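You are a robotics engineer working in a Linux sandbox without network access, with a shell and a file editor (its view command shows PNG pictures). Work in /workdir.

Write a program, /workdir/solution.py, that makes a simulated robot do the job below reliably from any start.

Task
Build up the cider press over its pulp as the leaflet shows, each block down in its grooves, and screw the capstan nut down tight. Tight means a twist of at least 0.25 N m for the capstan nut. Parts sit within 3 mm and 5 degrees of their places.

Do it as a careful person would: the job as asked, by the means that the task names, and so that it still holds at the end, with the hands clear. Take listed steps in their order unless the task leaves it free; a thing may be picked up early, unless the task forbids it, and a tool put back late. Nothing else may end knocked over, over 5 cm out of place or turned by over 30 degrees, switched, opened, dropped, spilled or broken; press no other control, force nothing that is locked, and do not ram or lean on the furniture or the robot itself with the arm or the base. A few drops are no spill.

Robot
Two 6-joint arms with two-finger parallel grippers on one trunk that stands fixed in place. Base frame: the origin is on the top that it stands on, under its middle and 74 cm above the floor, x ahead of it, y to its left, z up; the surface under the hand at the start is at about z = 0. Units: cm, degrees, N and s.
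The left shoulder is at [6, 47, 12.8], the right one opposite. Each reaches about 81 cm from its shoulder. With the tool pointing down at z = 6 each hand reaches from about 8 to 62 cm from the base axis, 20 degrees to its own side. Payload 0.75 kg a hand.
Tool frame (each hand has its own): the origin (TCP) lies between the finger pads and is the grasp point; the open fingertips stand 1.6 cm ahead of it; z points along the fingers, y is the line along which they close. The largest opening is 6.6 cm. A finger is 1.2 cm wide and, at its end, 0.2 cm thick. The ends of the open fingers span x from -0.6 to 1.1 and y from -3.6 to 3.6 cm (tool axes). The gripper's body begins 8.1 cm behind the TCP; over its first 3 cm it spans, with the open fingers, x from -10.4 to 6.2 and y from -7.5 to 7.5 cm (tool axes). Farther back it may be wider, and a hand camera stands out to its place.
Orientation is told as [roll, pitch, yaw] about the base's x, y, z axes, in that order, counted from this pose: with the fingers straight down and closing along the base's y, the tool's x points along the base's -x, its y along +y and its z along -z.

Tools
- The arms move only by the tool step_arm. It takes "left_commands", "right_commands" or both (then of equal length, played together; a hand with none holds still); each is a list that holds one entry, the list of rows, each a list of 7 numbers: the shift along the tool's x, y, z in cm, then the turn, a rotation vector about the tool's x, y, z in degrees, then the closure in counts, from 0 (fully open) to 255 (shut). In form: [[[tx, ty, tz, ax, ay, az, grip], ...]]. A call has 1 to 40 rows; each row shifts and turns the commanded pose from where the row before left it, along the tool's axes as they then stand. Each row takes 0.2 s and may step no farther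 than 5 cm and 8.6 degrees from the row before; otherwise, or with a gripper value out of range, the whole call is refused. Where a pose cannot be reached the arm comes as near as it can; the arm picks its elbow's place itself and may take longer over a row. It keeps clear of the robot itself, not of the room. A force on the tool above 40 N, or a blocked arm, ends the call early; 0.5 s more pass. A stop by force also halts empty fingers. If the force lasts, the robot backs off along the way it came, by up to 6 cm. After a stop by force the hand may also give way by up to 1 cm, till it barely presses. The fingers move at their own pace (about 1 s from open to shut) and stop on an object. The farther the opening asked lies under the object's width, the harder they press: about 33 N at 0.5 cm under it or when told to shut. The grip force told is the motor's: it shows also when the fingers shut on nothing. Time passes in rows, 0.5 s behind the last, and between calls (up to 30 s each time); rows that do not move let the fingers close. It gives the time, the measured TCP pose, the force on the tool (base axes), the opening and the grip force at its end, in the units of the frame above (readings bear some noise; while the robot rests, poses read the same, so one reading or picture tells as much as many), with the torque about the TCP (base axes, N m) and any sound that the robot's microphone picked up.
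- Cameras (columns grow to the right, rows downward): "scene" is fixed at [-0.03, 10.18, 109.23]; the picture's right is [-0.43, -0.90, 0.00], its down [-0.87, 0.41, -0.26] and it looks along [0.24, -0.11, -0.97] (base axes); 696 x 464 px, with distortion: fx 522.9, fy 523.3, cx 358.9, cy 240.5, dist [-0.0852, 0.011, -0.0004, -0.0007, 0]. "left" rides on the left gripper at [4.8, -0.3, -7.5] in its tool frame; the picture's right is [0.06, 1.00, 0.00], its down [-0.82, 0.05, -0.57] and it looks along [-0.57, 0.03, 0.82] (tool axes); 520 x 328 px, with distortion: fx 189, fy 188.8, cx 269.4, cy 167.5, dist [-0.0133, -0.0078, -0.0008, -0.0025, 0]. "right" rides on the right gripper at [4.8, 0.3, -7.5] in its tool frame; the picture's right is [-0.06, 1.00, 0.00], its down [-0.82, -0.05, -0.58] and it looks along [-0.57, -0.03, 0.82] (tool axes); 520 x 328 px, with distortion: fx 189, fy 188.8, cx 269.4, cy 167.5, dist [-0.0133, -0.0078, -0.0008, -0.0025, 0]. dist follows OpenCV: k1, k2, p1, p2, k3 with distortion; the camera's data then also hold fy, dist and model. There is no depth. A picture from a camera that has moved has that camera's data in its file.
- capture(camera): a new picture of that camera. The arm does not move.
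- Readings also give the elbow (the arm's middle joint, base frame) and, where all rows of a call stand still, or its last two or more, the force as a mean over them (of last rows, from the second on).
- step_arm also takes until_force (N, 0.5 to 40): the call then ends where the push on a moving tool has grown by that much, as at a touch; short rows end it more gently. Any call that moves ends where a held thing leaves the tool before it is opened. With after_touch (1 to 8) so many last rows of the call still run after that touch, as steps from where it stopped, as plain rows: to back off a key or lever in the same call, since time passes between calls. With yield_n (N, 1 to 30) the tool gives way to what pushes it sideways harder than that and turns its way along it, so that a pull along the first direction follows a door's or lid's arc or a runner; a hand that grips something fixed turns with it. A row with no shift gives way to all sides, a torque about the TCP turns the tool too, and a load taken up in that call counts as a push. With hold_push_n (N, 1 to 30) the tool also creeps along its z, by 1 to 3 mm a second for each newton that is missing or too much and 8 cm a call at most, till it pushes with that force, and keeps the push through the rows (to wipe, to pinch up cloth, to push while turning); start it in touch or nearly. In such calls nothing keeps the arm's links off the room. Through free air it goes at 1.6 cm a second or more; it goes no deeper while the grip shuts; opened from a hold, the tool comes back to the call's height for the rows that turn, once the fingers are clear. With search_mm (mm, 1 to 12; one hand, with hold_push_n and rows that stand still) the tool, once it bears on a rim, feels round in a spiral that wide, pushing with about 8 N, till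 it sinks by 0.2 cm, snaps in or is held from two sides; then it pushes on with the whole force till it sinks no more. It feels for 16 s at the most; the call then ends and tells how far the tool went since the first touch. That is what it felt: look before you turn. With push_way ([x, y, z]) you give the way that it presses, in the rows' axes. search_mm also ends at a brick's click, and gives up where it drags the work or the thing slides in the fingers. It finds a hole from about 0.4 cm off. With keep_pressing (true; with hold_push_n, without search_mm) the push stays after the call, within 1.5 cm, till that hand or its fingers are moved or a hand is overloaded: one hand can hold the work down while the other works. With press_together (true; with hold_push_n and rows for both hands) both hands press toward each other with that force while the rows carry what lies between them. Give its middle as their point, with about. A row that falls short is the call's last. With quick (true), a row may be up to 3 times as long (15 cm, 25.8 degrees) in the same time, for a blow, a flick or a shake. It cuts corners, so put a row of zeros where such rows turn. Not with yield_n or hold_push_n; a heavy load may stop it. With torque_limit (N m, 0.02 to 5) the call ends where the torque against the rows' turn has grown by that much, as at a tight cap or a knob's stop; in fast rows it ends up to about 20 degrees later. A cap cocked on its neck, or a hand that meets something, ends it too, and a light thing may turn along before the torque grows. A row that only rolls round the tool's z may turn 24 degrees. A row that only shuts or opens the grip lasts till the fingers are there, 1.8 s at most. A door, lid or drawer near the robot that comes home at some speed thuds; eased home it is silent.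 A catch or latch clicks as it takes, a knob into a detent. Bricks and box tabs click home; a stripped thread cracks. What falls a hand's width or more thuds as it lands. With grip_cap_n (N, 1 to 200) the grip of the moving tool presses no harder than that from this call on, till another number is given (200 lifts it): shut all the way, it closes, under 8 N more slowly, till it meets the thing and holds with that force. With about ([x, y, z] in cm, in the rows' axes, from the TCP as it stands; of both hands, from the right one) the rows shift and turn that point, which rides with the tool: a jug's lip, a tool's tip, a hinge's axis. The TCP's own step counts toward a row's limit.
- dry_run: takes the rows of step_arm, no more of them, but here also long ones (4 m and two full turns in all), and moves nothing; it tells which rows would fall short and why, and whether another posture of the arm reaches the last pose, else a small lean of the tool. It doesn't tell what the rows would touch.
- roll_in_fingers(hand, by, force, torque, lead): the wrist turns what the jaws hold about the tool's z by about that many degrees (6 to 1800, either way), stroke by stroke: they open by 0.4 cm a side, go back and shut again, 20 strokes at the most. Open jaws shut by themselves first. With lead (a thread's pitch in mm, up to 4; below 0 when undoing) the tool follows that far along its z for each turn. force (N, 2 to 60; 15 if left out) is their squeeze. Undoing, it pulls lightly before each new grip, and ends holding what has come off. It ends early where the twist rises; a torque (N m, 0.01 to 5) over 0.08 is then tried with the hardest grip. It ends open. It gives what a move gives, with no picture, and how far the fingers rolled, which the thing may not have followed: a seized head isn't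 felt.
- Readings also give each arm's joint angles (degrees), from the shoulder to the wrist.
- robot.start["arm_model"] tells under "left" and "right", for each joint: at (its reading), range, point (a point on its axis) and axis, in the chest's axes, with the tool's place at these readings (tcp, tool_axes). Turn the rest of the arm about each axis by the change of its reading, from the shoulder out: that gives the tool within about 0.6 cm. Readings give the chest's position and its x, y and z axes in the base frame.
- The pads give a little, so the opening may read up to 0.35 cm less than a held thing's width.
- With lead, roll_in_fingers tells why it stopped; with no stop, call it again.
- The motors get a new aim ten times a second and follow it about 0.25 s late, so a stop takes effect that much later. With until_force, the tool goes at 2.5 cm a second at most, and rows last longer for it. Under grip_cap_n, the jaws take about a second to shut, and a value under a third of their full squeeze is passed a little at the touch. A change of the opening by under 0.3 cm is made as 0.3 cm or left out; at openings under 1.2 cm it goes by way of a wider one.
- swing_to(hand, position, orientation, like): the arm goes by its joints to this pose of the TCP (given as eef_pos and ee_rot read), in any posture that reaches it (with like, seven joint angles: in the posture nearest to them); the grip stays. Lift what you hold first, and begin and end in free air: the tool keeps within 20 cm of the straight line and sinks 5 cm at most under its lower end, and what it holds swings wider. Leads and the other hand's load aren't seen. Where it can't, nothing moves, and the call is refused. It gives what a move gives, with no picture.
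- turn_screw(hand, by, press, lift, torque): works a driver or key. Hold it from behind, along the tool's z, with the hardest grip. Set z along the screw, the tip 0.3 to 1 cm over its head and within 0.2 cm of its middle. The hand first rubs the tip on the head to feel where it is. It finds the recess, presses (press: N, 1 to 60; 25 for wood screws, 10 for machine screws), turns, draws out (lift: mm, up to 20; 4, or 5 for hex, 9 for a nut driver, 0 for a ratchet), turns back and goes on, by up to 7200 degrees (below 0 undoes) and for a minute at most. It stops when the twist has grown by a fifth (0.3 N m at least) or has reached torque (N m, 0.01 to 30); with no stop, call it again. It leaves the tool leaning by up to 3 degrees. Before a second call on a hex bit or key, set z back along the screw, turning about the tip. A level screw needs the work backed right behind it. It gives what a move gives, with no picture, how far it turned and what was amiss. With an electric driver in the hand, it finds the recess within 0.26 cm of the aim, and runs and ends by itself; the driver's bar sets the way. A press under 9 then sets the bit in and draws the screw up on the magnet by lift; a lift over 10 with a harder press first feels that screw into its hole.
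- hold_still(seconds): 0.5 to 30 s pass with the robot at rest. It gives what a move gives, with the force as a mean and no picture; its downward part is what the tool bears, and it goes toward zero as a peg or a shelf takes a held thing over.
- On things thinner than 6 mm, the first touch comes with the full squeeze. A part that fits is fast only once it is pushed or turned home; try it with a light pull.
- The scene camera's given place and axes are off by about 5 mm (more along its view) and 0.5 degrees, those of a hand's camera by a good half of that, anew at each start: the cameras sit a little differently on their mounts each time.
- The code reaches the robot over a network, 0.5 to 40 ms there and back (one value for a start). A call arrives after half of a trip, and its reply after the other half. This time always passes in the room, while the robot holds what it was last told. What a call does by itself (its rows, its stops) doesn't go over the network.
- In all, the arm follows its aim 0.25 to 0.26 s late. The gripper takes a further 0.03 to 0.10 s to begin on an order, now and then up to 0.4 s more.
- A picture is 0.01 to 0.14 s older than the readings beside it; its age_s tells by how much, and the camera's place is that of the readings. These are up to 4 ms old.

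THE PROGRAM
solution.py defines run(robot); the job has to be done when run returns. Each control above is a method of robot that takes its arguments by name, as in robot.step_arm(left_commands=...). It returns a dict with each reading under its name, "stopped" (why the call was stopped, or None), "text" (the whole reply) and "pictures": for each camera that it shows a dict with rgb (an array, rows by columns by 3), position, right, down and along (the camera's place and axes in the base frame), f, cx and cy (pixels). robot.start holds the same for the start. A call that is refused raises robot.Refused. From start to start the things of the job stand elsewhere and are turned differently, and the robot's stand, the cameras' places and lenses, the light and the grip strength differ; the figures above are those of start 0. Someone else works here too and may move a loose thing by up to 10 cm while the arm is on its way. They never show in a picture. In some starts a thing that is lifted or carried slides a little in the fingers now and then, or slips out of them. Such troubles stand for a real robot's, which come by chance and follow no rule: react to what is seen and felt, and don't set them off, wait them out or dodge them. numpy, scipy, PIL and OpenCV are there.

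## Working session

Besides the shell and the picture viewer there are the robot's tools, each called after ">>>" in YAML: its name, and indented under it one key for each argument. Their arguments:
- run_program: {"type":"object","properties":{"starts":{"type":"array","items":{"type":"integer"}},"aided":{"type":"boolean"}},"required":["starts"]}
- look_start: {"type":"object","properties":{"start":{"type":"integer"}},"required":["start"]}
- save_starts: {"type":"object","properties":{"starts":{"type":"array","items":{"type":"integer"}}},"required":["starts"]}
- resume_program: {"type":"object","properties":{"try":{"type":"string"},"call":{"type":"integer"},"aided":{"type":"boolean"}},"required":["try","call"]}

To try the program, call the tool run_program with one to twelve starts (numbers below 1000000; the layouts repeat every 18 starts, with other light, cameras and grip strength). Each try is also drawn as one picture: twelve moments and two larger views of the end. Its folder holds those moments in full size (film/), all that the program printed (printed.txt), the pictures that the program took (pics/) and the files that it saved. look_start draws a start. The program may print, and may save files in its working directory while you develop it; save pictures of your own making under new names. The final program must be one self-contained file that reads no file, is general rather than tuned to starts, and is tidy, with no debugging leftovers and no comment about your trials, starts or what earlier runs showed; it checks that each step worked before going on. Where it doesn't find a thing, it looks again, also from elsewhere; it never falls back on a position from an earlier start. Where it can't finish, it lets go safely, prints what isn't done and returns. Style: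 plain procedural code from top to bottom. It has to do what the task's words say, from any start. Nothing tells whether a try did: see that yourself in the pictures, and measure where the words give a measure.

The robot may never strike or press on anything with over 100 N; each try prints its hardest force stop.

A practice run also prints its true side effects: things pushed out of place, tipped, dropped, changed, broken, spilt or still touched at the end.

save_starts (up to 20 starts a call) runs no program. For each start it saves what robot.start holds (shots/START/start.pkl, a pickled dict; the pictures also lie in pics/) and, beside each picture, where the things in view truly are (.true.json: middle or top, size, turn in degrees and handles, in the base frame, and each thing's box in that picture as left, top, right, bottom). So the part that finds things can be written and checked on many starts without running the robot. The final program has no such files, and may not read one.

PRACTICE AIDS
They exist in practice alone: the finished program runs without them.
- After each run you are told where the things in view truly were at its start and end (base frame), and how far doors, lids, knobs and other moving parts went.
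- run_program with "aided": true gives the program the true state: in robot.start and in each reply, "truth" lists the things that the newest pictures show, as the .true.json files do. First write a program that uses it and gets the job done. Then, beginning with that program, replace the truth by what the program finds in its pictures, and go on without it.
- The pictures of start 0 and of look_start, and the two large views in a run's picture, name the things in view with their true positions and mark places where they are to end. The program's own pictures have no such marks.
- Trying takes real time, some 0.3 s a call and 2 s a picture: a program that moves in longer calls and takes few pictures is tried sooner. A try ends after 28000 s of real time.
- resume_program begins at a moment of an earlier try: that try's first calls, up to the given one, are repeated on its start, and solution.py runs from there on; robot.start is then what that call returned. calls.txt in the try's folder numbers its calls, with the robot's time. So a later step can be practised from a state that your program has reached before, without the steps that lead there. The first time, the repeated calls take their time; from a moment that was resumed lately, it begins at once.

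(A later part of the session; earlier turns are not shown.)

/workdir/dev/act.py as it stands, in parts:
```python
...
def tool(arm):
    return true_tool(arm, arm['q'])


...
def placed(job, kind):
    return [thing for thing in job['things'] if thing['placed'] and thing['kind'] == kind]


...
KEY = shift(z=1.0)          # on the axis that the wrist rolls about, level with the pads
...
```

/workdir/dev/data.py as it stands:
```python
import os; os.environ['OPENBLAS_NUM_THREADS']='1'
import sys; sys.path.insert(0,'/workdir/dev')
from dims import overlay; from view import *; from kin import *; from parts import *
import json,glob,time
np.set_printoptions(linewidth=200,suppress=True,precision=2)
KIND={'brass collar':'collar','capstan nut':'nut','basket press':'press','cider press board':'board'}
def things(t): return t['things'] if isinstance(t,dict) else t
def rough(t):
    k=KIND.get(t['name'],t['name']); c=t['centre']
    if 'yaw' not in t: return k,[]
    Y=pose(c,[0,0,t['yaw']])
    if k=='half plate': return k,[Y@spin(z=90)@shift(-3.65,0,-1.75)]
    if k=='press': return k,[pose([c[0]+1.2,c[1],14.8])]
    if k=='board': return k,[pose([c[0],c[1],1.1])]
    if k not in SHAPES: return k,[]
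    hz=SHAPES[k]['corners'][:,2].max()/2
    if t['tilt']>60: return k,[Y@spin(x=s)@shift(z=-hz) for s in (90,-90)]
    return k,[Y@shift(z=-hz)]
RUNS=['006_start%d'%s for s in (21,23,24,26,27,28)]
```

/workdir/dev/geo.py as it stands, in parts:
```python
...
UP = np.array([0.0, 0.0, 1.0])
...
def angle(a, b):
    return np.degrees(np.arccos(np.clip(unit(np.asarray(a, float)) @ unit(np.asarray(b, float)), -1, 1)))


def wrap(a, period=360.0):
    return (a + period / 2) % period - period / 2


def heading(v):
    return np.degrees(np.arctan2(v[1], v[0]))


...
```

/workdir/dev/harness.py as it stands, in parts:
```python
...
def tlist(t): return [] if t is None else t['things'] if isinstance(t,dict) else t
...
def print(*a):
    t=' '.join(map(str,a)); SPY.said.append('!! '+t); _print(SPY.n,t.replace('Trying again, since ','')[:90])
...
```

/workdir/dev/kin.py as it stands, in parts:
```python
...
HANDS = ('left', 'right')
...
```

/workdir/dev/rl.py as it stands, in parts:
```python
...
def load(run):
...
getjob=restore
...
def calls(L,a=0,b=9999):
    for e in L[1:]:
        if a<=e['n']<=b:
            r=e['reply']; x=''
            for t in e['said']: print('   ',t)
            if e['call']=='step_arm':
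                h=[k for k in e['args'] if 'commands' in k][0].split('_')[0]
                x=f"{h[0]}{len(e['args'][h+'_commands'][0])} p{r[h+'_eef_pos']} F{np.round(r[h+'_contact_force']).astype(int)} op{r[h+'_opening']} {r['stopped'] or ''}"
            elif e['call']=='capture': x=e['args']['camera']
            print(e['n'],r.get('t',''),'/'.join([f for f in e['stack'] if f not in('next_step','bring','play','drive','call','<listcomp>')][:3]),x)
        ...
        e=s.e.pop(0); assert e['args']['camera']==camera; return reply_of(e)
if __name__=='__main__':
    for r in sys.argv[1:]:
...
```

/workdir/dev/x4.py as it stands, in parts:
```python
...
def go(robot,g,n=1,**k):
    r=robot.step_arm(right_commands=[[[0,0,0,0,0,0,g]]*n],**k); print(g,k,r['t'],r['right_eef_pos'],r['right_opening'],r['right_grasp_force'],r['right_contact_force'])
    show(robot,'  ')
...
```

>>> run_program:
  starts: [90,91,93,94,96,97,98,99,100,103,106,107]
  aided: true

```text
start 90: the program ran to its end; ended at 1533 s after 542 calls; force stops 0; side effects: none; picture: runs/026_start90/film.png
truly, at the start (base frame, cm): half plate middle [23.6, 19.9, 2.9], turned -9.0 degrees; half plate middle [40.9, 21.9, 2.9], turned 91.0 degrees; long block middle [22.0, -29.1, 2.4], turned -52.0 degrees; long block middle [48.1, -30.9, 2.4], turned 178.0 degrees; dark block middle [15.9, -15.8, 1.3], turned -87.0 degrees; dark block middle [47.3, -15.8, 2.4], turned -57.0 degrees; thrust bar middle [31.0, 35.0, 2.7], turned 0.0 degrees; brass collar middle [38.0, -30.5, 2.4], turned -90.0 degrees; capstan nut middle [27.2, -38.9, 2.3], turned 70.0 degrees; basket press middle [32.8, 0.5, 11.9], turned -90.0 degrees; cider press board middle [34.0, 0.5, 1.3], turned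 -90.0 degrees; cider press leaflet middle [62.9, 3.4, 13.3], turned -88.0 degrees
truly, at the end (base frame, cm): half plate middle [37.7, 0.5, 15.5], turned -91.0 degrees; half plate middle [30.3, 0.6, 15.5], turned 90.0 degrees; long block middle [34.0, -2.7, 16.3], turned 179.0 degrees; long block middle [34.0, 3.9, 16.3], turned -180.0 degrees; dark block middle [37.3, 0.5, 18.3], turned 90.0 degrees; dark block middle [30.7, 0.5, 18.3], turned -90.0 degrees; thrust bar middle [34.0, 0.5, 19.7], turned 0.0 degrees; brass collar middle [34.5, -3.5, 17.9], turned -72.0 degrees; capstan nut middle [27.2, -38.9, 2.3], turned 70.0 degrees; yellow t-shirt middle [42.8, 60.9, 3.3], its own corners (two of the hem, then the upper outer ends) [[41.3, 56.5, 0.1], [40.9, 62.0, 0.1], [40.9, 70.8, 0.1], [48.0, 56.4, 0.1]], the middle of its top edge [43.0, 63.9, 5.7], 19% lying open
18 DROP half plate.
280 DROP collar over the press.
311 no collar is to be seen.
369 the collar does not lie as it seemed.
388 the collar is not where it was.
422 the collar does not lie as it seemed.
441 the collar is not where it was.
484 the collar does not lie as it seemed.
512 no collar is to be seen.
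539 no collar is to be seen.
541 Not done: a collar is not in its place, a nut is not in its place, the nut is not tight.
calls 542 cpu 687

start 91: the program ran to its end; ended at 1576 s after 910 calls; force stops 0; side effects: none; picture: runs/026_start91/film.png
truly, at the start (base frame, cm): half plate middle [22.3, 19.5, 2.9], turned -117.0 degrees; half plate middle [39.1, 22.0, 2.9], turned -90.0 degrees; long block middle [26.5, -15.5, 2.4], turned 0.0 degrees; long block middle [45.6, -24.8, 2.4], turned 109.0 degrees; dark block middle [25.9, -30.3, 2.4], turned 89.0 degrees; dark block middle [40.0, -15.5, 2.4], turned 0.0 degrees; thrust bar middle [31.0, 35.0, 2.7], turned 0.0 degrees; brass collar middle [38.0, -30.5, 2.4], turned -90.0 degrees; capstan nut middle [20.2, -33.1, 2.3], turned -94.0 degrees; basket press middle [32.8, 0.5, 11.9], turned -90.0 degrees; cider press board middle [34.0, 0.5, 1.3], turned -90.0 degrees; cider press leaflet middle [62.9, 10.4, 13.3], turned -91.0 degrees
truly, at the end (base frame, cm): half plate middle [30.5, 0.4, 15.5], turned 90.0 degrees; half plate middle [37.7, 0.5, 15.5], turned -89.0 degrees; long block middle [34.4, -2.9, 16.3], turned 1.0 degrees; long block middle [34.6, 3.7, 16.3], turned 1.0 degrees; dark block middle [37.8, 0.6, 18.3], turned 89.0 degrees; dark block middle [31.2, -1.7, 18.3], turned 87.0 degrees; thrust bar middle [40.2, 21.5, 1.7], turned 180.0 degrees; brass collar middle [38.0, -30.5, 2.4], turned -90.0 degrees; capstan nut middle [20.2, -33.1, 2.3], turned -94.0 degrees; yellow t-shirt middle [42.8, 60.9, 3.3], its own corners (two of the hem, then the upper outer ends) [[41.3, 56.5, 0.1], [40.9, 62.0, 0.1], [40.9, 70.8, 0.1], [48.0, 56.4, 0.1]], the middle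 of its top edge [43.0, 63.9, 5.7], 19% lying open
138 DROP dark block.
221 DROP thrust bar over the press.
298 the thrust bar does not go in.
378 the thrust bar does not go in.
466 the thrust bar does not go in.
541 the thrust bar does not go in.
627 the thrust bar does not go in.
724 the thrust bar does not go in.
817 the thrust bar does not go in.
897 the thrust bar does not go in.
909 Not done: a thrust bar is not in its place, a collar is not in its place, a nut is not in 
calls 910 cpu 709

start 93: the program ran to its end; ended at 1112 s after 476 calls; force stops 0; side effects: none; picture: runs/026_start93/film.png
truly, at the start (base frame, cm): half plate middle [20.2, 20.7, 2.9], turned 158.0 degrees; half plate middle [41.7, 19.7, 2.9], turned -113.0 degrees; long block middle [16.0, 1.3, 1.0], turned 94.0 degrees; long block middle [44.4, -26.2, 2.4], turned 90.0 degrees; dark block middle [26.5, -22.0, 2.4], turned 0.0 degrees; dark block middle [47.3, -7.7, 2.4], turned 104.0 degrees; thrust bar middle [31.0, 35.0, 2.7], turned 0.0 degrees; brass collar middle [38.0, -30.5, 2.4], turned -90.0 degrees; capstan nut middle [23.8, -33.3, 2.3], turned 61.0 degrees; basket press middle [32.8, 0.5, 11.9], turned -90.0 degrees; cider press board middle [34.0, 0.5, 1.3], turned -90.0 degrees; cider press leaflet middle [62.2, 11.5, 13.3], turned -90.0 degrees
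truly, at the end (base frame, cm): half plate middle [37.7, 0.6, 15.4], turned -89.0 degrees; half plate middle [30.3, 0.6, 15.4], turned 91.0 degrees; long block middle [34.1, -2.7, 16.3], turned 1.0 degrees; long block middle [34.0, 3.9, 16.3], turned 0.0 degrees; dark block middle [30.8, 0.5, 18.3], turned -90.0 degrees; dark block middle [37.4, 0.5, 18.3], turned 91.0 degrees; thrust bar middle [33.9, 0.5, 19.7], turned -180.0 degrees; brass collar middle [34.0, 0.5, 20.6], turned -75.0 degrees; capstan nut middle [34.0, 0.5, 22.1], turned -11.0 degrees; yellow t-shirt middle [42.8, 60.9, 3.3], its own corners (two of the hem, then the upper outer ends) [[41.3, 56.5, 0.1], [40.9, 62.0, 0.1], [40.9, 70.8, 0.1], [48.0, 56.4, 0.1]], the middle of its top edge [43.0, 63.9, 5.7], 19% lying open
19 DROP half plate.
229 the dark block lies 0.2 cm beside and 0.0 cm over its place.
347 DROP nut.
475 The press is built up and the nut is tight (0.65 N m).
calls 476 cpu 485

start 94: the program ran to its end; ended at 1046 s after 433 calls; force stops 0; side effects: none; picture: runs/026_start94/film.png
truly, at the start (base frame, cm): half plate middle [18.9, 22.5, 2.9], turned 8.0 degrees; half plate middle [39.2, 22.0, 2.9], turned -90.0 degrees; long block middle [25.2, -20.9, 2.4], turned 148.0 degrees; long block middle [43.0, -28.0, 2.4], turned -84.0 degrees; dark block middle [25.3, -27.2, 2.4], turned -6.0 degrees; dark block middle [43.4, -13.4, 2.4], turned -24.0 degrees; thrust bar middle [31.0, 35.0, 2.7], turned 0.0 degrees; brass collar middle [38.0, -30.5, 2.4], turned -90.0 degrees; capstan nut middle [26.4, -36.9, 2.3], turned -156.0 degrees; basket press middle [32.8, 0.5, 11.9], turned -90.0 degrees; cider press board middle [34.0, 0.5, 1.3],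 turned -90.0 degrees; cider press leaflet middle [63.2, -2.0, 13.3], turned -97.0 degrees
truly, at the end (base frame, cm): half plate middle [30.4, 0.5, 15.4], turned 90.0 degrees; half plate middle [37.7, 0.5, 15.4], turned -90.0 degrees; long block middle [34.0, -2.8, 16.3], turned -180.0 degrees; long block middle [34.0, 3.8, 16.3], turned 1.0 degrees; dark block middle [30.8, 0.5, 18.3], turned 91.0 degrees; dark block middle [37.3, 0.5, 18.3], turned -90.0 degrees; thrust bar middle [34.1, 0.5, 19.7], turned 0.0 degrees; brass collar middle [34.0, 0.5, 20.6], turned -76.0 degrees; capstan nut middle [34.0, 0.5, 22.1], turned 170.0 degrees; yellow t-shirt middle [42.8, 60.9, 3.3], its own corners (two of the hem, then the upper outer ends) [[41.3, 56.5, 0.1], [40.9, 62.0, 0.1], [40.9, 70.8, 0.1], [48.0, 56.4, 0.1]], the middle of its top edge [43.0, 63.9, 5.7], 19% lying open
280 DROP nut.
432 The press is built up and the nut is tight (0.61 N m).
calls 433 cpu 467

start 96: the program ran to its end; ended at 1419 s after 659 calls; force stops 0; side effects: none; picture: runs/026_start96/film.png
truly, at the start (base frame, cm): half plate middle [18.5, 21.6, 2.8], turned 16.0 degrees; half plate middle [42.2, 20.8, 2.9], turned 42.0 degrees; long block middle [24.4, -14.3, 2.4], turned 10.0 degrees; long block middle [49.3, -26.0, 2.4], turned -163.0 degrees; dark block middle [24.5, -38.4, 2.4], turned 87.0 degrees; dark block middle [45.2, -17.4, 2.4], turned -33.0 degrees; thrust bar middle [31.0, 35.0, 2.7], turned 0.0 degrees; brass collar middle [38.0, -30.5, 2.4], turned -90.0 degrees; capstan nut middle [16.9, -2.7, 1.4], turned 88.0 degrees; basket press middle [32.8, 0.5, 11.9], turned -90.0 degrees; cider press board middle [34.0, 0.5, 1.3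], turned -90.0 degrees; cider press leaflet middle [63.4, 4.2, 13.3], turned -92.0 degrees
truly, at the end (base frame, cm): half plate middle [30.5, 0.5, 15.4], turned 90.0 degrees; half plate middle [37.8, 0.5, 15.4], turned -90.0 degrees; long block middle [34.1, -2.8, 16.3], turned 0.0 degrees; long block middle [34.1, 3.8, 16.3], turned -180.0 degrees; dark block middle [30.8, 0.5, 18.3], turned 90.0 degrees; dark block middle [37.3, 0.3, 18.3], turned 90.0 degrees; thrust bar middle [34.1, 0.4, 19.7], turned 179.0 degrees; brass collar middle [34.1, 0.4, 20.6], turned 85.0 degrees; capstan nut middle [34.1, 0.5, 22.1], turned -95.0 degrees; yellow t-shirt middle [42.8, 60.9, 3.3], its own corners (two of the hem, then the upper outer ends) [[41.3, 56.5, 0.1], [40.9, 62.0, 0.1], [40.9, 70.8, 0.1], [48.0, 56.4, 0.1]], the middle of its top edge [43.0, 63.9, 5.7], 19% lying open
14 the half plate slipped out of the left hand.
26 DROP half plate.
150 the long block lies 0.2 cm beside and 0.0 cm over its place.
265 the long block does not go in.
297 the right hand is held back.
525 DROP nut.
596 the left arm was stopped: stopped in row 3 (left hand): the held thing left the tool; the 
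658 The press is built up and the nut is tight (0.72 N m).
calls 659 cpu 615

start 97: the program ran to its end; ended at 1243 s after 534 calls; force stops 0; side effects: none; picture: runs/026_start97/film.png
truly, at the start (base frame, cm): half plate middle [17.8, 20.9, 2.7], turned 152.0 degrees; half plate middle [39.2, 22.0, 2.9], turned -90.0 degrees; long block middle [26.5, -15.5, 2.4], turned 0.0 degrees; long block middle [28.8, -38.0, 2.4], turned 180.0 degrees; dark block middle [19.1, -21.4, 2.4], turned -166.0 degrees; dark block middle [40.0, -15.5, 2.4], turned 0.0 degrees; thrust bar middle [31.0, 35.0, 2.7], turned 0.0 degrees; brass collar middle [38.0, -30.5, 2.4], turned -90.0 degrees; capstan nut middle [27.0, -31.5, 2.3], turned -90.0 degrees; basket press middle [32.8, 0.5, 11.9], turned -90.0 degrees; cider press board middle [34.0, 0.5, 1.3], turned -90.0 degrees; cider press leaflet middle [65.4, 0.8, 13.3], turned -89.0 degrees
truly, at the end (base frame, cm): half plate middle [30.4, 0.5, 15.4], turned 90.0 degrees; half plate middle [37.7, 0.5, 15.4], turned -90.0 degrees; long block middle [34.1, -2.8, 16.3], turned 0.0 degrees; long block middle [34.1, 3.8, 16.3], turned 0.0 degrees; dark block middle [30.8, 0.5, 18.3], turned -90.0 degrees; dark block middle [37.4, 0.5, 18.3], turned -90.0 degrees; thrust bar middle [34.0, 0.5, 19.7], turned -180.0 degrees; brass collar middle [34.1, 0.4, 20.6], turned 94.0 degrees; capstan nut middle [34.0, 0.5, 22.1], turned -17.0 degrees; yellow t-shirt middle [42.8, 60.9, 3.3], its own corners (two of the hem, then the upper outer ends) [[41.3, 56.5, 0.1], [40.9, 62.0, 0.1], [40.9, 70.8, 0.1], [48.0, 56.4, 0.1]], the middle of its top edge [43.0, 63.9, 5.7], 19% lying open
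149 DROP dark block.
301 DROP nut.
312 the nut slipped out of the right hand.
418 the nut does not go in.
533 The press is built up and the nut is tight (0.66 N m).
calls 534 cpu 523

start 98: the program ran to its end; ended at 918 s after 327 calls; force stops 0; side effects: none; picture: runs/026_start98/film.png
truly, at the start (base frame, cm): half plate middle [17.0, 24.4, 2.6], turned -157.0 degrees; half plate middle [43.5, 21.5, 2.9], turned -170.0 degrees; long block middle [26.7, -24.6, 2.4], turned -32.0 degrees; long block middle [47.9, -27.5, 2.4], turned -110.0 degrees; dark block middle [16.6, -24.7, 1.9], turned -113.0 degrees; dark block middle [46.9, -15.0, 2.4], turned -149.0 degrees; thrust bar middle [31.0, 35.0, 2.7], turned 0.0 degrees; brass collar middle [38.0, -30.5, 2.4], turned -90.0 degrees; capstan nut middle [17.5, -35.1, 1.7], turned -17.0 degrees; basket press middle [32.8, 0.5, 11.9], turned -90.0 degrees; cider press board middle [34.0, 0.5, 1.3], turned -90.0 degrees; cider press leaflet middle [63.1, 7.2, 13.3], turned -91.0 degrees
truly, at the end (base frame, cm): half plate middle [37.6, 0.6, 15.5], turned -90.0 degrees; half plate middle [30.3, 0.6, 15.5], turned 90.0 degrees; long block middle [34.0, 3.9, 16.3], turned 0.0 degrees; long block middle [34.1, -2.7, 16.3], turned 180.0 degrees; dark block middle [30.8, 0.6, 18.3], turned 90.0 degrees; dark block middle [37.3, 0.6, 18.3], turned -90.0 degrees; thrust bar middle [34.0, 0.6, 19.7], turned 180.0 degrees; brass collar middle [37.1, -18.1, 1.4], turned -82.0 degrees; capstan nut middle [17.5, -35.1, 1.7], turned -17.0 degrees; yellow t-shirt middle [42.8, 60.9, 3.3], its own corners (two of the hem, then the upper outer ends) [[41.3, 56.5, 0.1], [40.9, 62.0,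 0.1], [40.9, 70.8, 0.1], [48.0, 56.4, 0.1]], the middle of its top edge [43.0, 63.9, 5.7], 19% lying open
71 the long block is not where it was.
248 DROP collar.
260 the right hand is held back.
269 the right hand is held back.
278 the right hand is held back.
287 the right hand is held back.
296 the right hand is held back.
305 the right hand is held back.
314 the right hand is held back.
323 the right hand is held back.
326 Not done: a collar is not in its place, a nut is not in its place, the nut is not tight.
calls 327 cpu 521

start 99: the program ran to its end; ended at 374 s after 140 calls; force stops 1, the hardest at 40 N; side effects: none; picture: runs/026_start99/film.png
truly, at the start (base frame, cm): half plate middle [24.1, 19.9, 2.9], turned -141.0 degrees; half plate middle [40.7, 20.8, 2.9], turned -80.0 degrees; long block middle [16.6, -2.1, 1.0], turned -85.0 degrees; long block middle [36.4, -23.0, 2.4], turned -39.0 degrees; dark block middle [17.4, -26.8, 2.1], turned 5.0 degrees; dark block middle [51.9, -13.1, 1.0], turned 93.0 degrees; thrust bar middle [31.0, 35.0, 2.7], turned 0.0 degrees; brass collar middle [38.0, -30.5, 2.4], turned -90.0 degrees; capstan nut middle [20.0, -37.6, 2.3], turned 176.0 degrees; basket press middle [32.8, 0.5, 11.9], turned -90.0 degrees; cider press board middle [34.0, 0.5, 1.3], turned -90.0 degrees; cider press leaflet middle [63.4, 1.5, 13.3], turned -91.0 degrees
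truly, at the end (base frame, cm): half plate middle [31.8, 4.2, 16.7], turned -120.0 degrees; half plate middle [25.3, 21.9, 2.9], turned -89.0 degrees; long block middle [16.6, -2.1, 1.0], turned -85.0 degrees; long block middle [36.4, -23.0, 2.4], turned -39.0 degrees; dark block middle [17.4, -26.8, 2.1], turned 5.0 degrees; dark block middle [51.9, -13.1, 1.0], turned 93.0 degrees; thrust bar middle [31.0, 35.0, 2.7], turned 0.0 degrees; brass collar middle [38.0, -30.5, 2.4], turned -90.0 degrees; capstan nut middle [20.0, -37.6, 2.3], turned 176.0 degrees; yellow t-shirt middle [42.8, 60.9, 3.3], its own corners (two of the hem, then the upper outer ends) [[41.3, 56.5, 0.1], [40.9, 62.0, 0.1], [40.9, 70.8, 0.1], [48.0, 56.4, 0.1]], the middle of its top edge [43.0, 63.9, 5.7], 19% lying open
19 DROP half plate over the press.
23 the half plate is not where it was.
38 the left hand is held back.
61 the left hand is held back.
66 the left hand is held back.
71 the left hand is held back.
77 the left arm was stopped: stopped in row 3 (left hand): the force on the tool passed its l
102 the left hand is held back.
127 the left hand is held back.
139 Not done: a half plate is not in its place, a half plate is not in its place, a long block
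calls 140 cpu 152

start 100: the program ran to its end; ended at 1918 s after 652 calls; force stops 0; side effects: none; picture: runs/026_start100/film.png
truly, at the start (base frame, cm): half plate middle [18.3, 22.6, 2.7], turned -105.0 degrees; half plate middle [42.6, 14.9, 2.9], turned 56.0 degrees; long block middle [20.0, -20.8, 2.4], turned -145.0 degrees; long block middle [43.5, -28.3, 2.4], turned -15.0 degrees; dark block middle [24.8, -33.0, 2.4], turned -95.0 degrees; dark block middle [39.5, -18.8, 2.4], turned -27.0 degrees; thrust bar middle [31.0, 30.0, 2.7], turned 0.0 degrees; brass collar middle [38.0, -35.5, 2.4], turned -90.0 degrees; capstan nut middle [17.4, -35.7, 1.7], turned -61.0 degrees; yellow t-shirt middle [42.8, 55.9, 3.3], its own corners (two of the hem, then the upper outer ends) [[41.3, 51.5, 0.1], [40.9, 57.0, 0.1], [40.9, 65.8, 0.1], [48.0, 51.4, 0.1]], the middle of its top edge [43.0, 58.9, 5.7], 19% lying open; basket press middle [32.8, -4.5, 11.9], turned -90.0 degrees; cider press board middle [34.0, -4.5, 1.3], turned -90.0 degrees; cider press leaflet middle [62.2, -10.8, 13.3], turned -92.0 degrees
truly, at the end (base frame, cm): half plate middle [29.1, -1.4, 15.4], turned 74.0 degrees; half plate middle [36.2, -3.3, 15.5], turned -105.0 degrees; long block middle [31.8, -5.5, 16.3], turned 165.0 degrees; long block middle [33.6, 0.8, 16.3], turned 165.0 degrees; dark block middle [29.4, -1.6, 18.3], turned 75.0 degrees; dark block middle [35.8, -3.4, 18.3], turned -106.0 degrees; thrust bar middle [32.5, -2.4, 19.7], turned -16.0 degrees; brass collar middle [32.6, -2.5, 20.6], turned -143.0 degrees; capstan nut middle [32.6, -2.5, 22.1], turned 56.0 degrees; yellow t-shirt middle [42.8, 55.9, 3.3], its own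 corners (two of the hem, then the upper outer ends) [[41.3, 51.5, 0.1], [40.9, 57.0, 0.1], [40.9, 65.8, 0.1], [48.0, 51.4, 0.1]], the middle of its top edge [43.0, 58.9, 5.7], 19% lying open
83 the half plate does not lie as it seemed.
108 the half plate does not lie as it seemed.
132 the half plate is not where it was.
188 DROP long block over the press.
355 the thrust bar slipped out of the left hand.
378 the left hand is held back.
431 DROP collar.
632 the right arm was stopped: stopped in row 7 (right hand): the held thing left the tool; th
635 the press does not show.
637 the press does not show.
639 the press does not show.
641 the press does not show.
643 the press does not show.
645 the press does not show.
647 the press does not show.
649 the press does not show.
651 Not done: the nut is not tight.
calls 652 cpu 1030

start 103: the program ran to its end; ended at 993 s after 428 calls; force stops 0; side effects: none; picture: runs/026_start103/film.png
truly, at the start (base frame, cm): half plate middle [20.5, 23.9, 2.9], turned -164.0 degrees; half plate middle [39.7, 20.5, 2.9], turned -135.0 degrees; long block middle [26.8, -13.6, 2.4], turned 0.0 degrees; long block middle [43.8, -28.7, 2.4], turned -105.0 degrees; dark block middle [26.5, -22.0, 2.4], turned 0.0 degrees; dark block middle [40.0, -15.5, 2.4], turned 0.0 degrees; thrust bar middle [31.0, 35.0, 2.7], turned 0.0 degrees; brass collar middle [38.0, -30.5, 2.4], turned -90.0 degrees; capstan nut middle [19.6, -29.7, 2.3], turned -7.0 degrees; basket press middle [32.8, 0.5, 11.9], turned -90.0 degrees; cider press board middle [34.0, 0.5, 1.3], turned -90.0 degrees
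truly, at the end (base frame, cm): half plate middle [30.3, 0.6, 15.5], turned 90.0 degrees; half plate middle [37.7, 0.6, 15.4], turned -90.0 degrees; long block middle [33.9, -2.7, 16.3], turned -1.0 degrees; long block middle [33.9, 3.8, 16.3], turned 0.0 degrees; dark block middle [37.2, 0.4, 18.3], turned 90.0 degrees; dark block middle [30.7, 0.5, 18.3], turned -90.0 degrees; thrust bar middle [34.1, 0.5, 19.7], turned 179.0 degrees; brass collar middle [34.0, 0.5, 20.6], turned -75.0 degrees; capstan nut middle [34.0, 0.5, 22.1], turned 27.0 degrees; yellow t-shirt middle [42.8, 60.9, 3.3], its own corners (two of the hem, then the upper outer ends) [[41.3, 56.5, 0.1], [40.9, 62.0, 0.1], [40.9, 70.8, 0.1], [48.0, 56.4, 0.1]], the middle of its top edge [43.0, 63.9, 5.7], 19% lying open
36 the half plate is not where it was.
147 DROP dark block.
305 DROP nut.
427 The press is built up and the nut is tight (0.61 N m).
calls 428 cpu 401

start 106: the program ran to its end; ended at 1316 s after 524 calls; force stops 0; side effects: none; picture: runs/026_start106/film.png
truly, at the start (base frame, cm): half plate middle [12.3, 22.5, 2.6], turned -71.0 degrees; half plate middle [37.2, 18.1, 2.9], turned 15.0 degrees; long block middle [17.5, -12.9, 2.4], turned 7.0 degrees; long block middle [39.9, -27.4, 2.4], turned -71.0 degrees; dark block middle [19.2, -20.9, 2.4], turned 67.0 degrees; dark block middle [43.0, 0.5, 2.4], turned -71.0 degrees; thrust bar middle [26.0, 35.0, 2.7], turned 0.0 degrees; brass collar middle [33.0, -30.5, 2.4], turned -90.0 degrees; capstan nut middle [20.6, -36.7, 2.3], turned -134.0 degrees; basket press middle [27.8, 0.5, 11.9], turned -90.0 degrees; cider press board middle [29.0, 0.5, 1.3], turned -90.0 degrees; cider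 press leaflet middle [58.9, -2.4, 13.3], turned -91.0 degrees
truly, at the end (base frame, cm): half plate middle [25.4, 0.5, 15.4], turned 90.0 degrees; half plate middle [32.6, 0.5, 15.4], turned -90.0 degrees; long block middle [29.1, -2.8, 16.3], turned 0.0 degrees; long block middle [29.1, 3.8, 16.3], turned -180.0 degrees; dark block middle [32.4, 0.4, 18.3], turned 90.0 degrees; dark block middle [25.8, 0.5, 18.3], turned -90.0 degrees; thrust bar middle [29.1, 0.5, 19.7], turned 180.0 degrees; brass collar middle [29.1, 0.5, 20.6], turned 40.0 degrees; capstan nut middle [29.0, 0.5, 22.1], turned 58.0 degrees; yellow t-shirt middle [37.8, 60.9, 3.3], its own corners (two of the hem, then the upper outer ends) [[36.3, 56.5, 0.1], [35.9, 62.0, 0.1], [35.9, 70.8, 0.1], [43.0, 56.4, 0.1]], the middle of its top edge [38.0, 63.9, 5.7], 19% lying open
43 the half plate slipped out of the left hand.
102 DROP long block over the press.
115 the right hand is held back.
140 the right hand is held back.
160 the long block slipped out of the right hand.
183 the right hand has no room to watch the press.
365 DROP collar.
523 The press is built up and the nut is tight (0.60 N m).
calls 524 cpu 586

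start 107: the program ran to its end; ended at 1352 s after 572 calls; force stops 0; side effects: none; picture: runs/026_start107/film.png
truly, at the start (base frame, cm): half plate middle [16.4, 24.2, 2.5], turned 165.0 degrees; half plate middle [38.6, 16.4, 2.9], turned 10.0 degrees; long block middle [17.4, -16.9, 2.1], turned 143.0 degrees; long block middle [45.7, -25.1, 2.4], turned 129.0 degrees; dark block middle [17.3, -25.7, 2.1], turned 139.0 degrees; dark block middle [45.3, -16.0, 2.4], turned -152.0 degrees; thrust bar middle [31.0, 35.0, 2.7], turned 0.0 degrees; brass collar middle [38.0, -30.5, 2.4], turned -90.0 degrees; capstan nut middle [24.1, -37.1, 2.3], turned 174.0 degrees; basket press middle [32.8, 0.5, 11.9], turned -90.0 degrees; cider press board middle [34.0, 0.5, 1.3], turned -90.0 degrees; cider press leaflet middle [63.2, -1.2, 13.3], turned -90.0 degrees
truly, at the end (base frame, cm): half plate middle [37.7, 0.6, 15.4], turned -90.0 degrees; half plate middle [30.3, 0.6, 15.4], turned 90.0 degrees; long block middle [34.0, 4.0, 16.3], turned 0.0 degrees; long block middle [34.2, -2.6, 16.3], turned 0.0 degrees; dark block middle [30.8, 0.5, 18.3], turned -88.0 degrees; dark block middle [37.5, 0.5, 18.3], turned -88.0 degrees; thrust bar middle [34.1, 0.5, 19.7], turned 0.0 degrees; brass collar middle [34.1, 0.5, 20.6], turned 47.0 degrees; capstan nut middle [34.0, 0.5, 22.1], turned -59.0 degrees; yellow t-shirt middle [42.8, 60.9, 3.3], its own corners (two of the hem, then the upper outer ends) [[41.3, 56.5, 0.1], [40.9, 62.0, 0.1], [40.9, 70.8, 0.1], [48.0, 56.4, 0.1]], the middle of its top edge [43.0, 63.9, 5.7], 19% lying open
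18 DROP half plate.
201 the long block does not go in.
374 DROP nut over the press.
389 the fingers shut to 2.38 cm on the nut.
397 the fingers shut to 2.38 cm on the nut.
407 the fingers shut to 2.39 cm on the nut.
415 the fingers shut to 2.39 cm on the nut.
423 the fingers shut to 2.38 cm on the nut.
432 the fingers shut to 2.36 cm on the nut.
442 the fingers shut to 2.36 cm on the nut.
571 The press is built up and the nut is tight (0.62 N m).
calls 572 cpu 580
```

```bash
cd /workdir/dev; export OPENBLAS_NUM_THREADS=1
python3 e1.py 026; python3 rl.py 026:107 026:96 026:100 | cut -c1-330 | grep -v "^ free_han@[0-9]*$"
```

```text
00 @650 h0.08 h0.20 l0.19 l0.15 d0.08 d0.10 t0.06 c0.08 n0.08 press [31.4, -2.1, 11.9] -106.0
03 @426 h0.12 h0.12 l0.14 l0.10 d0.14 d0.00 t0.10 c0.00 n0.00 press [32.8, 0.5, 11.9] -90.0
06 @522 h0.07 h0.07 l0.10 l0.10 d0.14 d0.10 t0.10 c0.10 n0.00 press [27.8, 0.5, 11.9] -90.0
07 @570 h0.12 h0.12 l0.20 l0.28 d0.10/2 d0.20/2 t0.10 c0.10 n0.00 press [32.8, 0.5, 11.9] -90.0
90 not all nine in view/placed
91 not all nine in view/placed
93 @474 h0.12 h0.12 l0.14 l0.10 d0.10 d0.10 t0.10 c0.00 n0.00 press [32.8, 0.5, 11.9] -90.0
94 @431 h0.07 h0.07 l0.00 l0.00 d0.10 d0.00 t0.10 c0.00 n0.00 press [32.8, 0.5, 11.9] -90.0
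96 @657 h0.07 h0.07 l0.00 l0.00 d0.00 d0.22 t0.10 c0.10 n0.00 press [32.9, 0.5, 11.9] -90.0
97 @532 h0.07 h0.07 l0.10 l0.10 d0.10 d0.10 t0.00 c0.14 n0.00 press [32.8, 0.5, 11.9] -90.0
98 not all nine in view/placed
99 not all nine in view/placed
== 026_start107
 find_pre@1 take_pos@4
 approach@8 take@10 lift@14 regard_l@15
!! Trying again, since DROP half plate.
 approach@19 take@21 lift@25 regard_l@26 insert(L half plate)@27 0.12/0.12 -> 0.09/-0.06
 approach@48 take@52 lift@56 regard_l@57 insert(L half plate)@58 0.11/0.00 -> 0.16/-0.04
 approach@79 take@81 lift@87 regard_l@88 insert(R long block)@89 0.05/0.03 -> 0.04/-0.01
 approach@107 take@109 lift@113 regard_l@114 insert(R long block)@115 0.10/0.02 0.24/0.00 0.08/0.49 0.37/1.16 0.24/0.66 0.17/0.54 0.25/0.60 0.26/0.90 0.15/0.63 0.29/0.85
!! Trying again, since the long block does not go in.
 approach@212 take@214 lift@218 regard_l@219 insert(R long block)@220 0.08/0.05 -> 0.17/-0.01
 approach@238 take@240 lift@245 regard_l@246 insert(R dark block)@247 0.09/0.06 -> 0.05/0.06
 approach@269 take@271 lift@275 regard_l@276 insert(R dark block)@277 0.08/-0.01 -> 0.12/-0.04
 approach@297 take@299 lift@308 regard_l@309 insert(L thrust bar)@310 0.17/0.25 0.19/0.00 -> 0.15/0.04
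 approach@336 take@340 lift@344 regard_l@345 insert(R collar)@346 0.02/-0.30 -> 0.07/0.03
 approach@364 take@366 lift@370 regard_l@371
!! Trying again, since DROP nut over the press.
 approach@375 take@384
!! Trying again, since the fingers shut to 2.38 cm on the nut.
 approach@392 take@394
!! Trying again, since the fingers shut to 2.38 cm on the nut.
 approach@400 take@404
!! Trying again, since the fingers shut to 2.39 cm on the nut.
 approach@410 take@412
!! Trying again, since the fingers shut to 2.39 cm on the nut.
 approach@418 take@420
!! Trying again, since the fingers shut to 2.38 cm on the nut.
 approach@426 take@428
!! Trying again, since the fingers shut to 2.36 cm on the nut.
 approach@435 take@439
!! Trying again, since the fingers shut to 2.36 cm on the nut.
 approach@445 take@451 lift@455 regard_l@456 pass_ove@457 insert(L nut)@470 0.19/0.19 -> 0.04/1.12 screw_do@489 1.07/0.04 0.96/0.01 0.81/0.04 0.66/0.03 0.51/0.04 0.37/0.11 0.21/0.06 0.07/0.62 leave@569
!! The press is built up and the nut is tight (0.62 N m).
 @572
== 026_start96
 find_pre@1 take_pos@4
 approach@8 take@10 lift@14
!! Trying again, since the half plate slipped out of the left hand.
 approach@16 take@18 lift@22 regard_l@23
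!! Trying again, since DROP half plate.
 approach@27 take@31 lift@35 regard_l@36 insert(L half plate)@37 0.14/-0.05 0.16/-0.03 0.16/0.05 -> 0.21/-0.03
 approach@71 take@80 lift@85 regard_l@86 insert(L half plate)@87 0.19/0.16 0.19/0.05 0.13/0.06 -> 0.14/-0.03
 approach@116 take@118 lift@122 regard_l@123 insert(R long block)@124 0.12/0.06 0.11/0.21
!! Trying again, since the long block lies 0.2 cm beside and 0.0 cm over its place.
 -> 0.19/0.04
 approach@151 take@153 lift@159 regard_l@160 insert(R long block)@161 0.02/0.04 -> 0.04/0.04
 approach@175 take@179 lift@185 regard_l@186 insert(R long block)@187 0.76/1.04 0.28/1.32 0.60/0.34 0.04/0.43 0.07/0.52 0.18/0.58 0.08/0.46 0.04/0.45 0.12/0.33 0.07/0.33
!! Trying again, since the long block does not go in.
 approach@276 take@278 lift@282 regard_l@283 insert(R long block)@284
!! Trying again, since the right hand is held back.
 approach@308 take@310 lift@314 regard_l@315 insert(R long block)@316 0.10/0.06 0.06/-0.02 -> 0.06/-0.02
 approach@341 take@343 lift@351 regard_l@352 insert(R dark block)@353 0.17/0.02 0.13/-0.05 0.16/-0.03 0.04/-0.04 -> 0.06/0.03
 approach@399 take@401 lift@405 regard_l@406 set_down(R dark block)@407
 approach@416 take@418 lift@424 regard_l@425 insert(R dark block)@426 0.10/-0.01 0.07/0.04 -> 0.13/0.01
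 approach@450 take@452 lift@456 regard_l@457 insert(L thrust bar)@458 0.15/0.20 0.10/0.09 -> 0.08/0.01
 approach@481 take@483 lift@487 regard_l@488 insert(R collar)@489 0.13/0.36 0.05/-0.06 -> 0.06/-0.01
 approach@515 take@517 lift@521 regard_l@522
!! Trying again, since DROP nut.
 approach@526 take@530 lift@534 regard_l@535 insert(R nut)@536 0.20/0.32 0.12/0.26 -> 0.10/1.10 screw_do@559 1.10/0.04 0.92/0.03 0.80/0.03
!! Trying again, since the left arm was stopped: stopped in row 3 (left hand): the held thing left the tool; the commanded pose is now the measured one.
 free_han@597 screw_do@598 0.50/0.09 0.35/0.01 0.22/0.03 0.06/0.54 -0.05/0.72 leave@657
!! The press is built up and the nut is tight (0.72 N m).
 @659
== 026_start100
 find_pre@1 take_pos@4
 approach@8 take@10 lift@14 regard_l@15 insert(L half plate)@16 0.06/0.04 -> 0.01/-0.06
 approach@43 take@45 lift@50 regard_l@51 set_down(L half plate)@52
 approach@61
!! Trying again, since the half plate does not lie as it seemed.
!! Trying again, since the half plate does not lie as it seemed.
 take@130
!! Trying again, since the half plate is not where it was.
 approach@133 take@142 lift@146 regard_l@147 insert(L half plate)@148 0.10/0.34 0.07/0.26 -> 0.09/0.00
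 approach@176 take@178 lift@182 regard_l@183
!! Trying again, since DROP long block over the press.
 approach@190 take@192 lift@196 regard_l@197 insert(R long block)@198 0.24/0.55 0.03/0.04 -> 0.15/0.07
 approach@221 take@228 lift@232 regard_l@233 pass_ove@234 insert(L long block)@246 0.09/0.19 0.04/0.09 -> 0.16/-0.02
 approach@278 take@280 lift@285 regard_l@286 insert(R dark block)@287 0.04/0.07 -> 0.09/0.11
 approach@305 take@307 lift@311 regard_l@312 insert(R dark block)@313 0.12/0.03 0.11/0.03 0.07/0.04 -> 0.03/-0.00
 approach@345 take@351 lift@355
!! Trying again, since the thrust bar slipped out of the left hand.
 approach@357 take@361 lift@365 regard_l@366 insert(L thrust bar)@367
!! Trying again, since the left hand is held back.
 approach@388 take@390 lift@394 regard_l@395 insert(L thrust bar)@396 0.15/-0.16 0.10/0.26 -> 0.05/0.13
 approach@419 take@423 lift@427 regard_l@428
!! Trying again, since DROP collar.
 approach@432 take@436 lift@448 regard_l@449 insert(R collar)@450 0.56/0.55 0.05/-0.24 -> 0.06/-0.01
 approach@487 take@489 lift@495 regard_l@496 insert(R nut)@497 0.20/0.23 -> 0.04/1.15 screw_do@516 1.12/0.02 0.99/0.10 0.85/0.04 0.68/0.06 0.52/0.07 0.37/0.02 0.26/0.04 0.21/0.06
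!! Trying again, since the right arm was stopped: stopped in row 7 (right hand): the held thing left the tool; the commanded pose is now the measured one.
 free_han@633 screw_do@634
!! Trying again, since the press does not show.
!! Trying again, since the press does not show.
!! Trying again, since the press does not show.
!! Trying again, since the press does not show.
!! Trying again, since the press does not show.
!! Trying again, since the press does not show.
!! Trying again, since the press does not show.
!! Trying again, since the press does not show.
 leave@650
!! Not done: the nut is not tight.
 @652
```

```bash
cd /workdir/dev; export OPENBLAS_NUM_THREADS=1; cat > c15.py <<'EOF'
from rl import *
def key(run,a,b):
    L=load(run)
    for e in L[a:b+1]:
        r=e['reply']; j=getjob(L[e['n']+1]['job']); nut=placed(j,'nut')[0]
        for t in e['said']: print('   ',t[:80])
        if e['call']!='step_arm': continue
        h=[k for k in e['args'] if 'commands' in k][0].split('_')[0]; arm=j['arms'][HANDS.index(h)]; K=tool(arm)@KEY
        ts=tlist(r.get('truth')); p=[t for t in ts if t['name']=='basket press']; n=[t for t in ts if 'nut' in t['name']]
        print(e['n'],e['stack'][3] if e['stack'][2]=='set_key' else e['stack'][2],h[0],len(e['args'][h+'_commands'][0]),'key',(K[:3,3]-nut['pose'][:3,3]).round(2),'lean%d'%angle(-K[:3,2],UP),'rel%d'%wrap(heading(K[:3,1])-heading(nut['pose'][:3,0])-45,90),'q5 %d'%arm['q'][5],'op',r[h+'_opening'],'gf',r[h+'_grasp_force'],'tw%.2f'%arm['twist'],'P',p and (p[0]['centre'][:2],p[0]['yaw'],p[0].get('tilt')),'N',n and (n[0]['centre'][2],n[0]['yaw']),(r['stopped'] or '')[25:60])
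if __name__=='__main__': key(sys.argv[1],int(sys.argv[2]),int(sys.argv[3]))
EOF
python3 c15.py 026:100 590 633; python3 c15.py 026:96 586 597
```

```text
590 roll r 1 key [ 1.09 -0.69  1.85] lean1 rel0 q5 -29 op 4.17 gf 2.6 tw0.34 P ([32.9, -3.8], -90.0, 3) N (22.7, -77.0) 
591 roll r 1 key [ 1.03 -0.6   1.88] lean1 rel0 q5 -27 op 4.17 gf 2.2 tw0.30 P ([32.9, -3.7], -90.0, 4) N (22.7, -80.0) 
592 roll r 1 key [ 0.85 -0.48  1.87] lean1 rel0 q5 -23 op 4.17 gf 1.9 tw0.33 P ([32.9, -3.7], -90.0, 4) N (22.7, -87.0) 
593 roll r 1 key [ 0.48 -0.21  1.83] lean1 rel0 q5 -20 op 4.17 gf 1.8 tw0.28 P ([32.8, -3.8], -91.0, 2) N (22.6, -116.0) 
594 roll r 1 key [0.35 0.23 1.66] lean2 rel0 q5 -16 op 4.15 gf 1.5 tw0.04 P ([32.6, -4.1], -92.0, 0) N (22.3, -153.0) 
595 roll r 1 key [0.36 0.36 1.56] lean2 rel5 q5 -21 op 4.15 gf 1.6 tw-0.11 P ([32.6, -4.1], -92.0, 0) N (22.3, -150.0) 
596 heave r 10 key [-0.04 -0.26  5.04] lean7 rel5 q5 -22 op 4.1 gf 0.0 tw0.03 P ([32.6, -4.1], -92.0, 0) N (22.3, -150.0) 
    0.26/0.04
597 drive r 12 key [-0.16 -0.68  5.2 ] lean8 rel0 q5 -106 op 4.1 gf 0.0 tw-0.01 P ([32.6, -4.1], -92.0, 0) N (22.3, -150.0) 
600 line_up r 3 key [-0.39 -0.47  4.96] lean9 rel0 q5 -111 op 4.1 gf 0.1 tw-0.00 P ([32.6, -4.1], -92.0, 0) N (22.3, -150.0) 
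601 heave r 10 key [0.02 0.39 1.77] lean6 rel0 q5 -111 op 4.1 gf 0.0 tw-0.03 P ([32.6, -4.1], -92.0, 0) N (22.3, -149.0) 
602 roll r 34 key [0.2  0.13 1.53] lean5 rel0 q5 159 op 4.1 gf 0.7 tw0.06 P ([32.6, -4.1], -92.0, 0) N (22.2, -61.0) 
603 roll r 1 key [0.26 0.12 1.54] lean5 rel5 q5 154 op 4.1 gf 0.0 tw-0.04 P ([32.6, -4.1], -92.0, 0) N (22.2, -60.0) 
604 heave r 10 key [-0.1  -0.4   5.07] lean10 rel4 q5 153 op 4.1 gf 0.0 tw-0.01 P ([32.6, -4.1], -92.0, 0) N (22.2, -59.0) 
    0.21/0.06
605 drive r 35 key [-0.34 -0.45  4.79] lean8 rel0 q5 -110 op 4.1 gf 0.0 tw-0.05 P ([32.6, -4.1], -92.0, 0) N (22.2, -59.0) 
608 heave r 10 key [0.06 0.32 2.05] lean5 rel-1 q5 -110 op 4.1 gf 0.0 tw0.03 P ([32.6, -4.1], -92.0, 0) N (22.2, -59.0) 
609 heave r 3 key [0.19 0.49 1.36] lean5 rel-1 q5 -110 op 4.11 gf 0.2 tw0.01 P ([32.6, -4.1], -92.0, 0) N (22.2, -54.0) 
610 roll r 34 key [ 0.82 -0.21  1.16] lean4 rel-3 q5 110 op 4.15 gf 1.1 tw0.03 P ([32.6, -4.1], -92.0, 0) N (22.1, 88.0) hand): the torque grew by the amoun
611 roll r 1 key [ 0.81 -0.29  1.18] lean4 rel-3 q5 113 op 4.17 gf 2.4 tw0.12 P ([32.6, -4.1], -92.0, 0) N (22.1, 88.0) 
612 roll r 1 key [ 0.85 -0.37  1.17] lean4 rel-3 q5 115 op 4.18 gf 3.0 tw0.15 P ([32.6, -4.1], -92.0, 0) N (22.1, 87.0) 
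613 roll r 1 key [ 0.86 -0.38  1.16] lean4 rel-3 q5 118 op 4.23 gf 3.8 tw0.28 P ([32.6, -4.1], -92.0, 0) N (22.1, 85.0) 
614 roll r 1 key [ 0.86 -0.41  1.15] lean4 rel-3 q5 120 op 4.27 gf 4.8 tw0.31 P ([32.6, -4.1], -92.0, 0) N (22.1, 82.0) 
615 roll r 1 key [ 0.84 -0.42  1.15] lean4 rel-3 q5 123 op 4.27 gf 5.2 tw0.37 P ([32.6, -4.1], -92.0, 0) N (22.1, 79.0) 
616 roll r 1 key [ 0.83 -0.45  1.16] lean4 rel-3 q5 126 op 4.27 gf 5.0 tw0.37 P ([32.6, -4.1], -92.0, 0) N (22.1, 77.0) 
617 roll r 1 key [ 0.81 -0.47  1.16] lean3 rel-3 q5 129 op 4.28 gf 5.9 tw0.36 P ([32.6, -4.0], -92.0, 0) N (22.1, 74.0) 
618 roll r 1 key [ 0.81 -0.5   1.17] lean3 rel-3 q5 132 op 4.33 gf 6.7 tw0.36 P ([32.6, -4.0], -92.0, 0) N (22.1, 74.0) 
619 roll r 1 key [ 0.78 -0.48  1.17] lean3 rel-3 q5 135 op 4.35 gf 7.2 tw0.40 P ([32.6, -4.0], -92.0, 1) N (22.1, 73.0) 
620 roll r 1 key [ 0.75 -0.53  1.17] lean3 rel-3 q5 138 op 4.37 gf 8.1 tw0.43 P ([32.6, -3.9], -92.0, 1) N (22.2, 71.0) 
621 roll r 1 key [ 0.72 -0.5   1.18] lean3 rel-3 q5 141 op 4.4 gf 9.0 tw0.48 P ([32.6, -3.8], -92.0, 1) N (22.2, 71.0) 
622 roll r 1 key [ 0.61 -0.56  1.18] lean3 rel-3 q5 144 op 4.39 gf 8.7 tw0.34 P ([32.5, -3.7], -93.0, 1) N (22.2, 70.0) 
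623 roll r 1 key [ 0.57 -0.51  1.24] lean3 rel-3 q5 147 op 4.4 gf 8.7 tw0.47 P ([32.5, -3.6], -93.0, 1) N (22.2, 70.0) 
624 roll r 1 key [ 0.28 -0.43  1.21] lean3 rel-2 q5 150 op 4.39 gf 7.5 tw0.33 P ([32.3, -3.4], -96.0, 1) N (22.2, 67.0) 
625 roll r 1 key [ 0.24 -0.38  1.23] lean3 rel-2 q5 153 op 4.35 gf 7.6 tw0.43 P ([32.3, -3.3], -96.0, 2) N (22.2, 67.0) 
626 roll r 1 key [ 0.17 -0.27  1.25] lean3 rel-2 q5 156 op 4.32 gf 5.8 tw0.39 P ([32.3, -3.2], -96.0, 2) N (22.3, 67.0) 
627 roll r 1 key [-0.11 -0.09  1.28] lean3 rel-2 q5 160 op 4.28 gf 5.4 tw0.22 P ([32.2, -2.9], -98.0, 2) N (22.3, 65.0) 
628 roll r 1 key [-0.3   0.1   1.25] lean3 rel-1 q5 162 op 4.28 gf 5.5 tw0.32 P ([32.0, -2.7], -99.0, 2) N (22.3, 63.0) 
629 roll r 1 key [-0.73  0.2   1.21] lean3 rel-1 q5 166 op 4.27 gf 5.7 tw0.21 P ([31.7, -2.3], -103.0, 1) N (22.2, 59.0) 
630 roll r 1 key [-0.95  0.36  1.2 ] lean3 rel-1 q5 169 op 4.27 gf 5.3 tw0.23 P ([31.5, -2.0], -106.0, 1) N (22.2, 56.0) 
631 roll r 1 key [-0.91  0.34  1.18] lean3 rel4 q5 162 op 4.35 gf 7.4 tw0.17 P ([31.4, -2.1], -106.0, 0) N (22.1, 56.0) 
632 heave r 10 key [-1.12 -0.16  3.51] lean5 rel4 q5 162 op 4.1 gf 0.0 tw0.00 P ([31.4, -2.1], -106.0, 0) N (22.1, 56.0) and): the held thing left the tool;
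    !! Trying again, since the right arm was stopped: stopped in row 7 (right hand):
633 get_clear r 13 key [-1.78 -1.46  8.17] lean10 rel4 q5 162 op 4.1 gf 0.0 tw-0.00 P ([31.4, -2.1], -106.0, 0) N (22.1, 56.0) 
    0.80/0.03
586 drive l 35 key [-0.31  0.43  5.24] lean15 rel0 q5 -110 op 4.22 gf 0.0 tw-0.01 P ([32.9, 0.5], -90.0, 0) N (22.7, -178.0) 
589 line_up l 2 key [-0.31  0.45  5.29] lean16 rel0 q5 -107 op 4.22 gf 0.1 tw-0.00 P ([32.9, 0.5], -90.0, 0) N (22.7, -178.0) 
590 line_up l 2 key [-0.23  0.64  5.27] lean15 rel0 q5 -107 op 4.22 gf 0.0 tw-0.01 P ([32.9, 0.5], -90.0, 0) N (22.7, -178.0) 
591 line_up l 2 key [-0.36  0.54  5.07] lean14 rel0 q5 -107 op 4.22 gf 0.0 tw0.04 P ([32.9, 0.5], -90.0, 0) N (22.7, -178.0) 
592 heave l 10 key [ 0.22 -0.33  2.04] lean10 rel0 q5 -107 op 4.22 gf 0.3 tw-0.03 P ([32.9, 0.5], -90.0, 0) N (22.8, -170.0) 
593 heave l 3 key [ 0.28 -0.48  1.99] lean10 rel0 q5 -107 op 4.28 gf 2.0 tw-0.04 P ([32.9, 0.5], -90.0, 0) N (22.8, -167.0) 
594 roll l 34 key [-0.   -0.69  1.34] lean9 rel0 q5 159 op 4.25 gf 5.2 tw0.14 P ([32.9, 0.5], -90.0, 0) N (22.6, -99.0) 
595 roll l 1 key [ 0.17 -0.85  1.33] lean9 rel4 q5 154 op 4.25 gf 5.3 tw-0.05 P ([32.9, 0.5], -90.0, 0) N (22.6, -98.0) 
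596 heave l 10 key [ 0.26 -0.76  3.33] lean11 rel4 q5 154 op 4.11 gf 0.1 tw-0.04 P ([32.9, 0.5], -90.0, 0) N (22.6, -100.0) nd): the held thing left the tool; 
    !! Trying again, since the left arm was stopped: stopped in row 3 (left hand): t
597 get_clear l 13 key [-0.55  0.43  9.33] lean18 rel3 q5 154 op 4.11 gf 0.1 tw-0.01 P ([32.9, 0.5], -90.0, 0) N (22.6, -100.0) 
```

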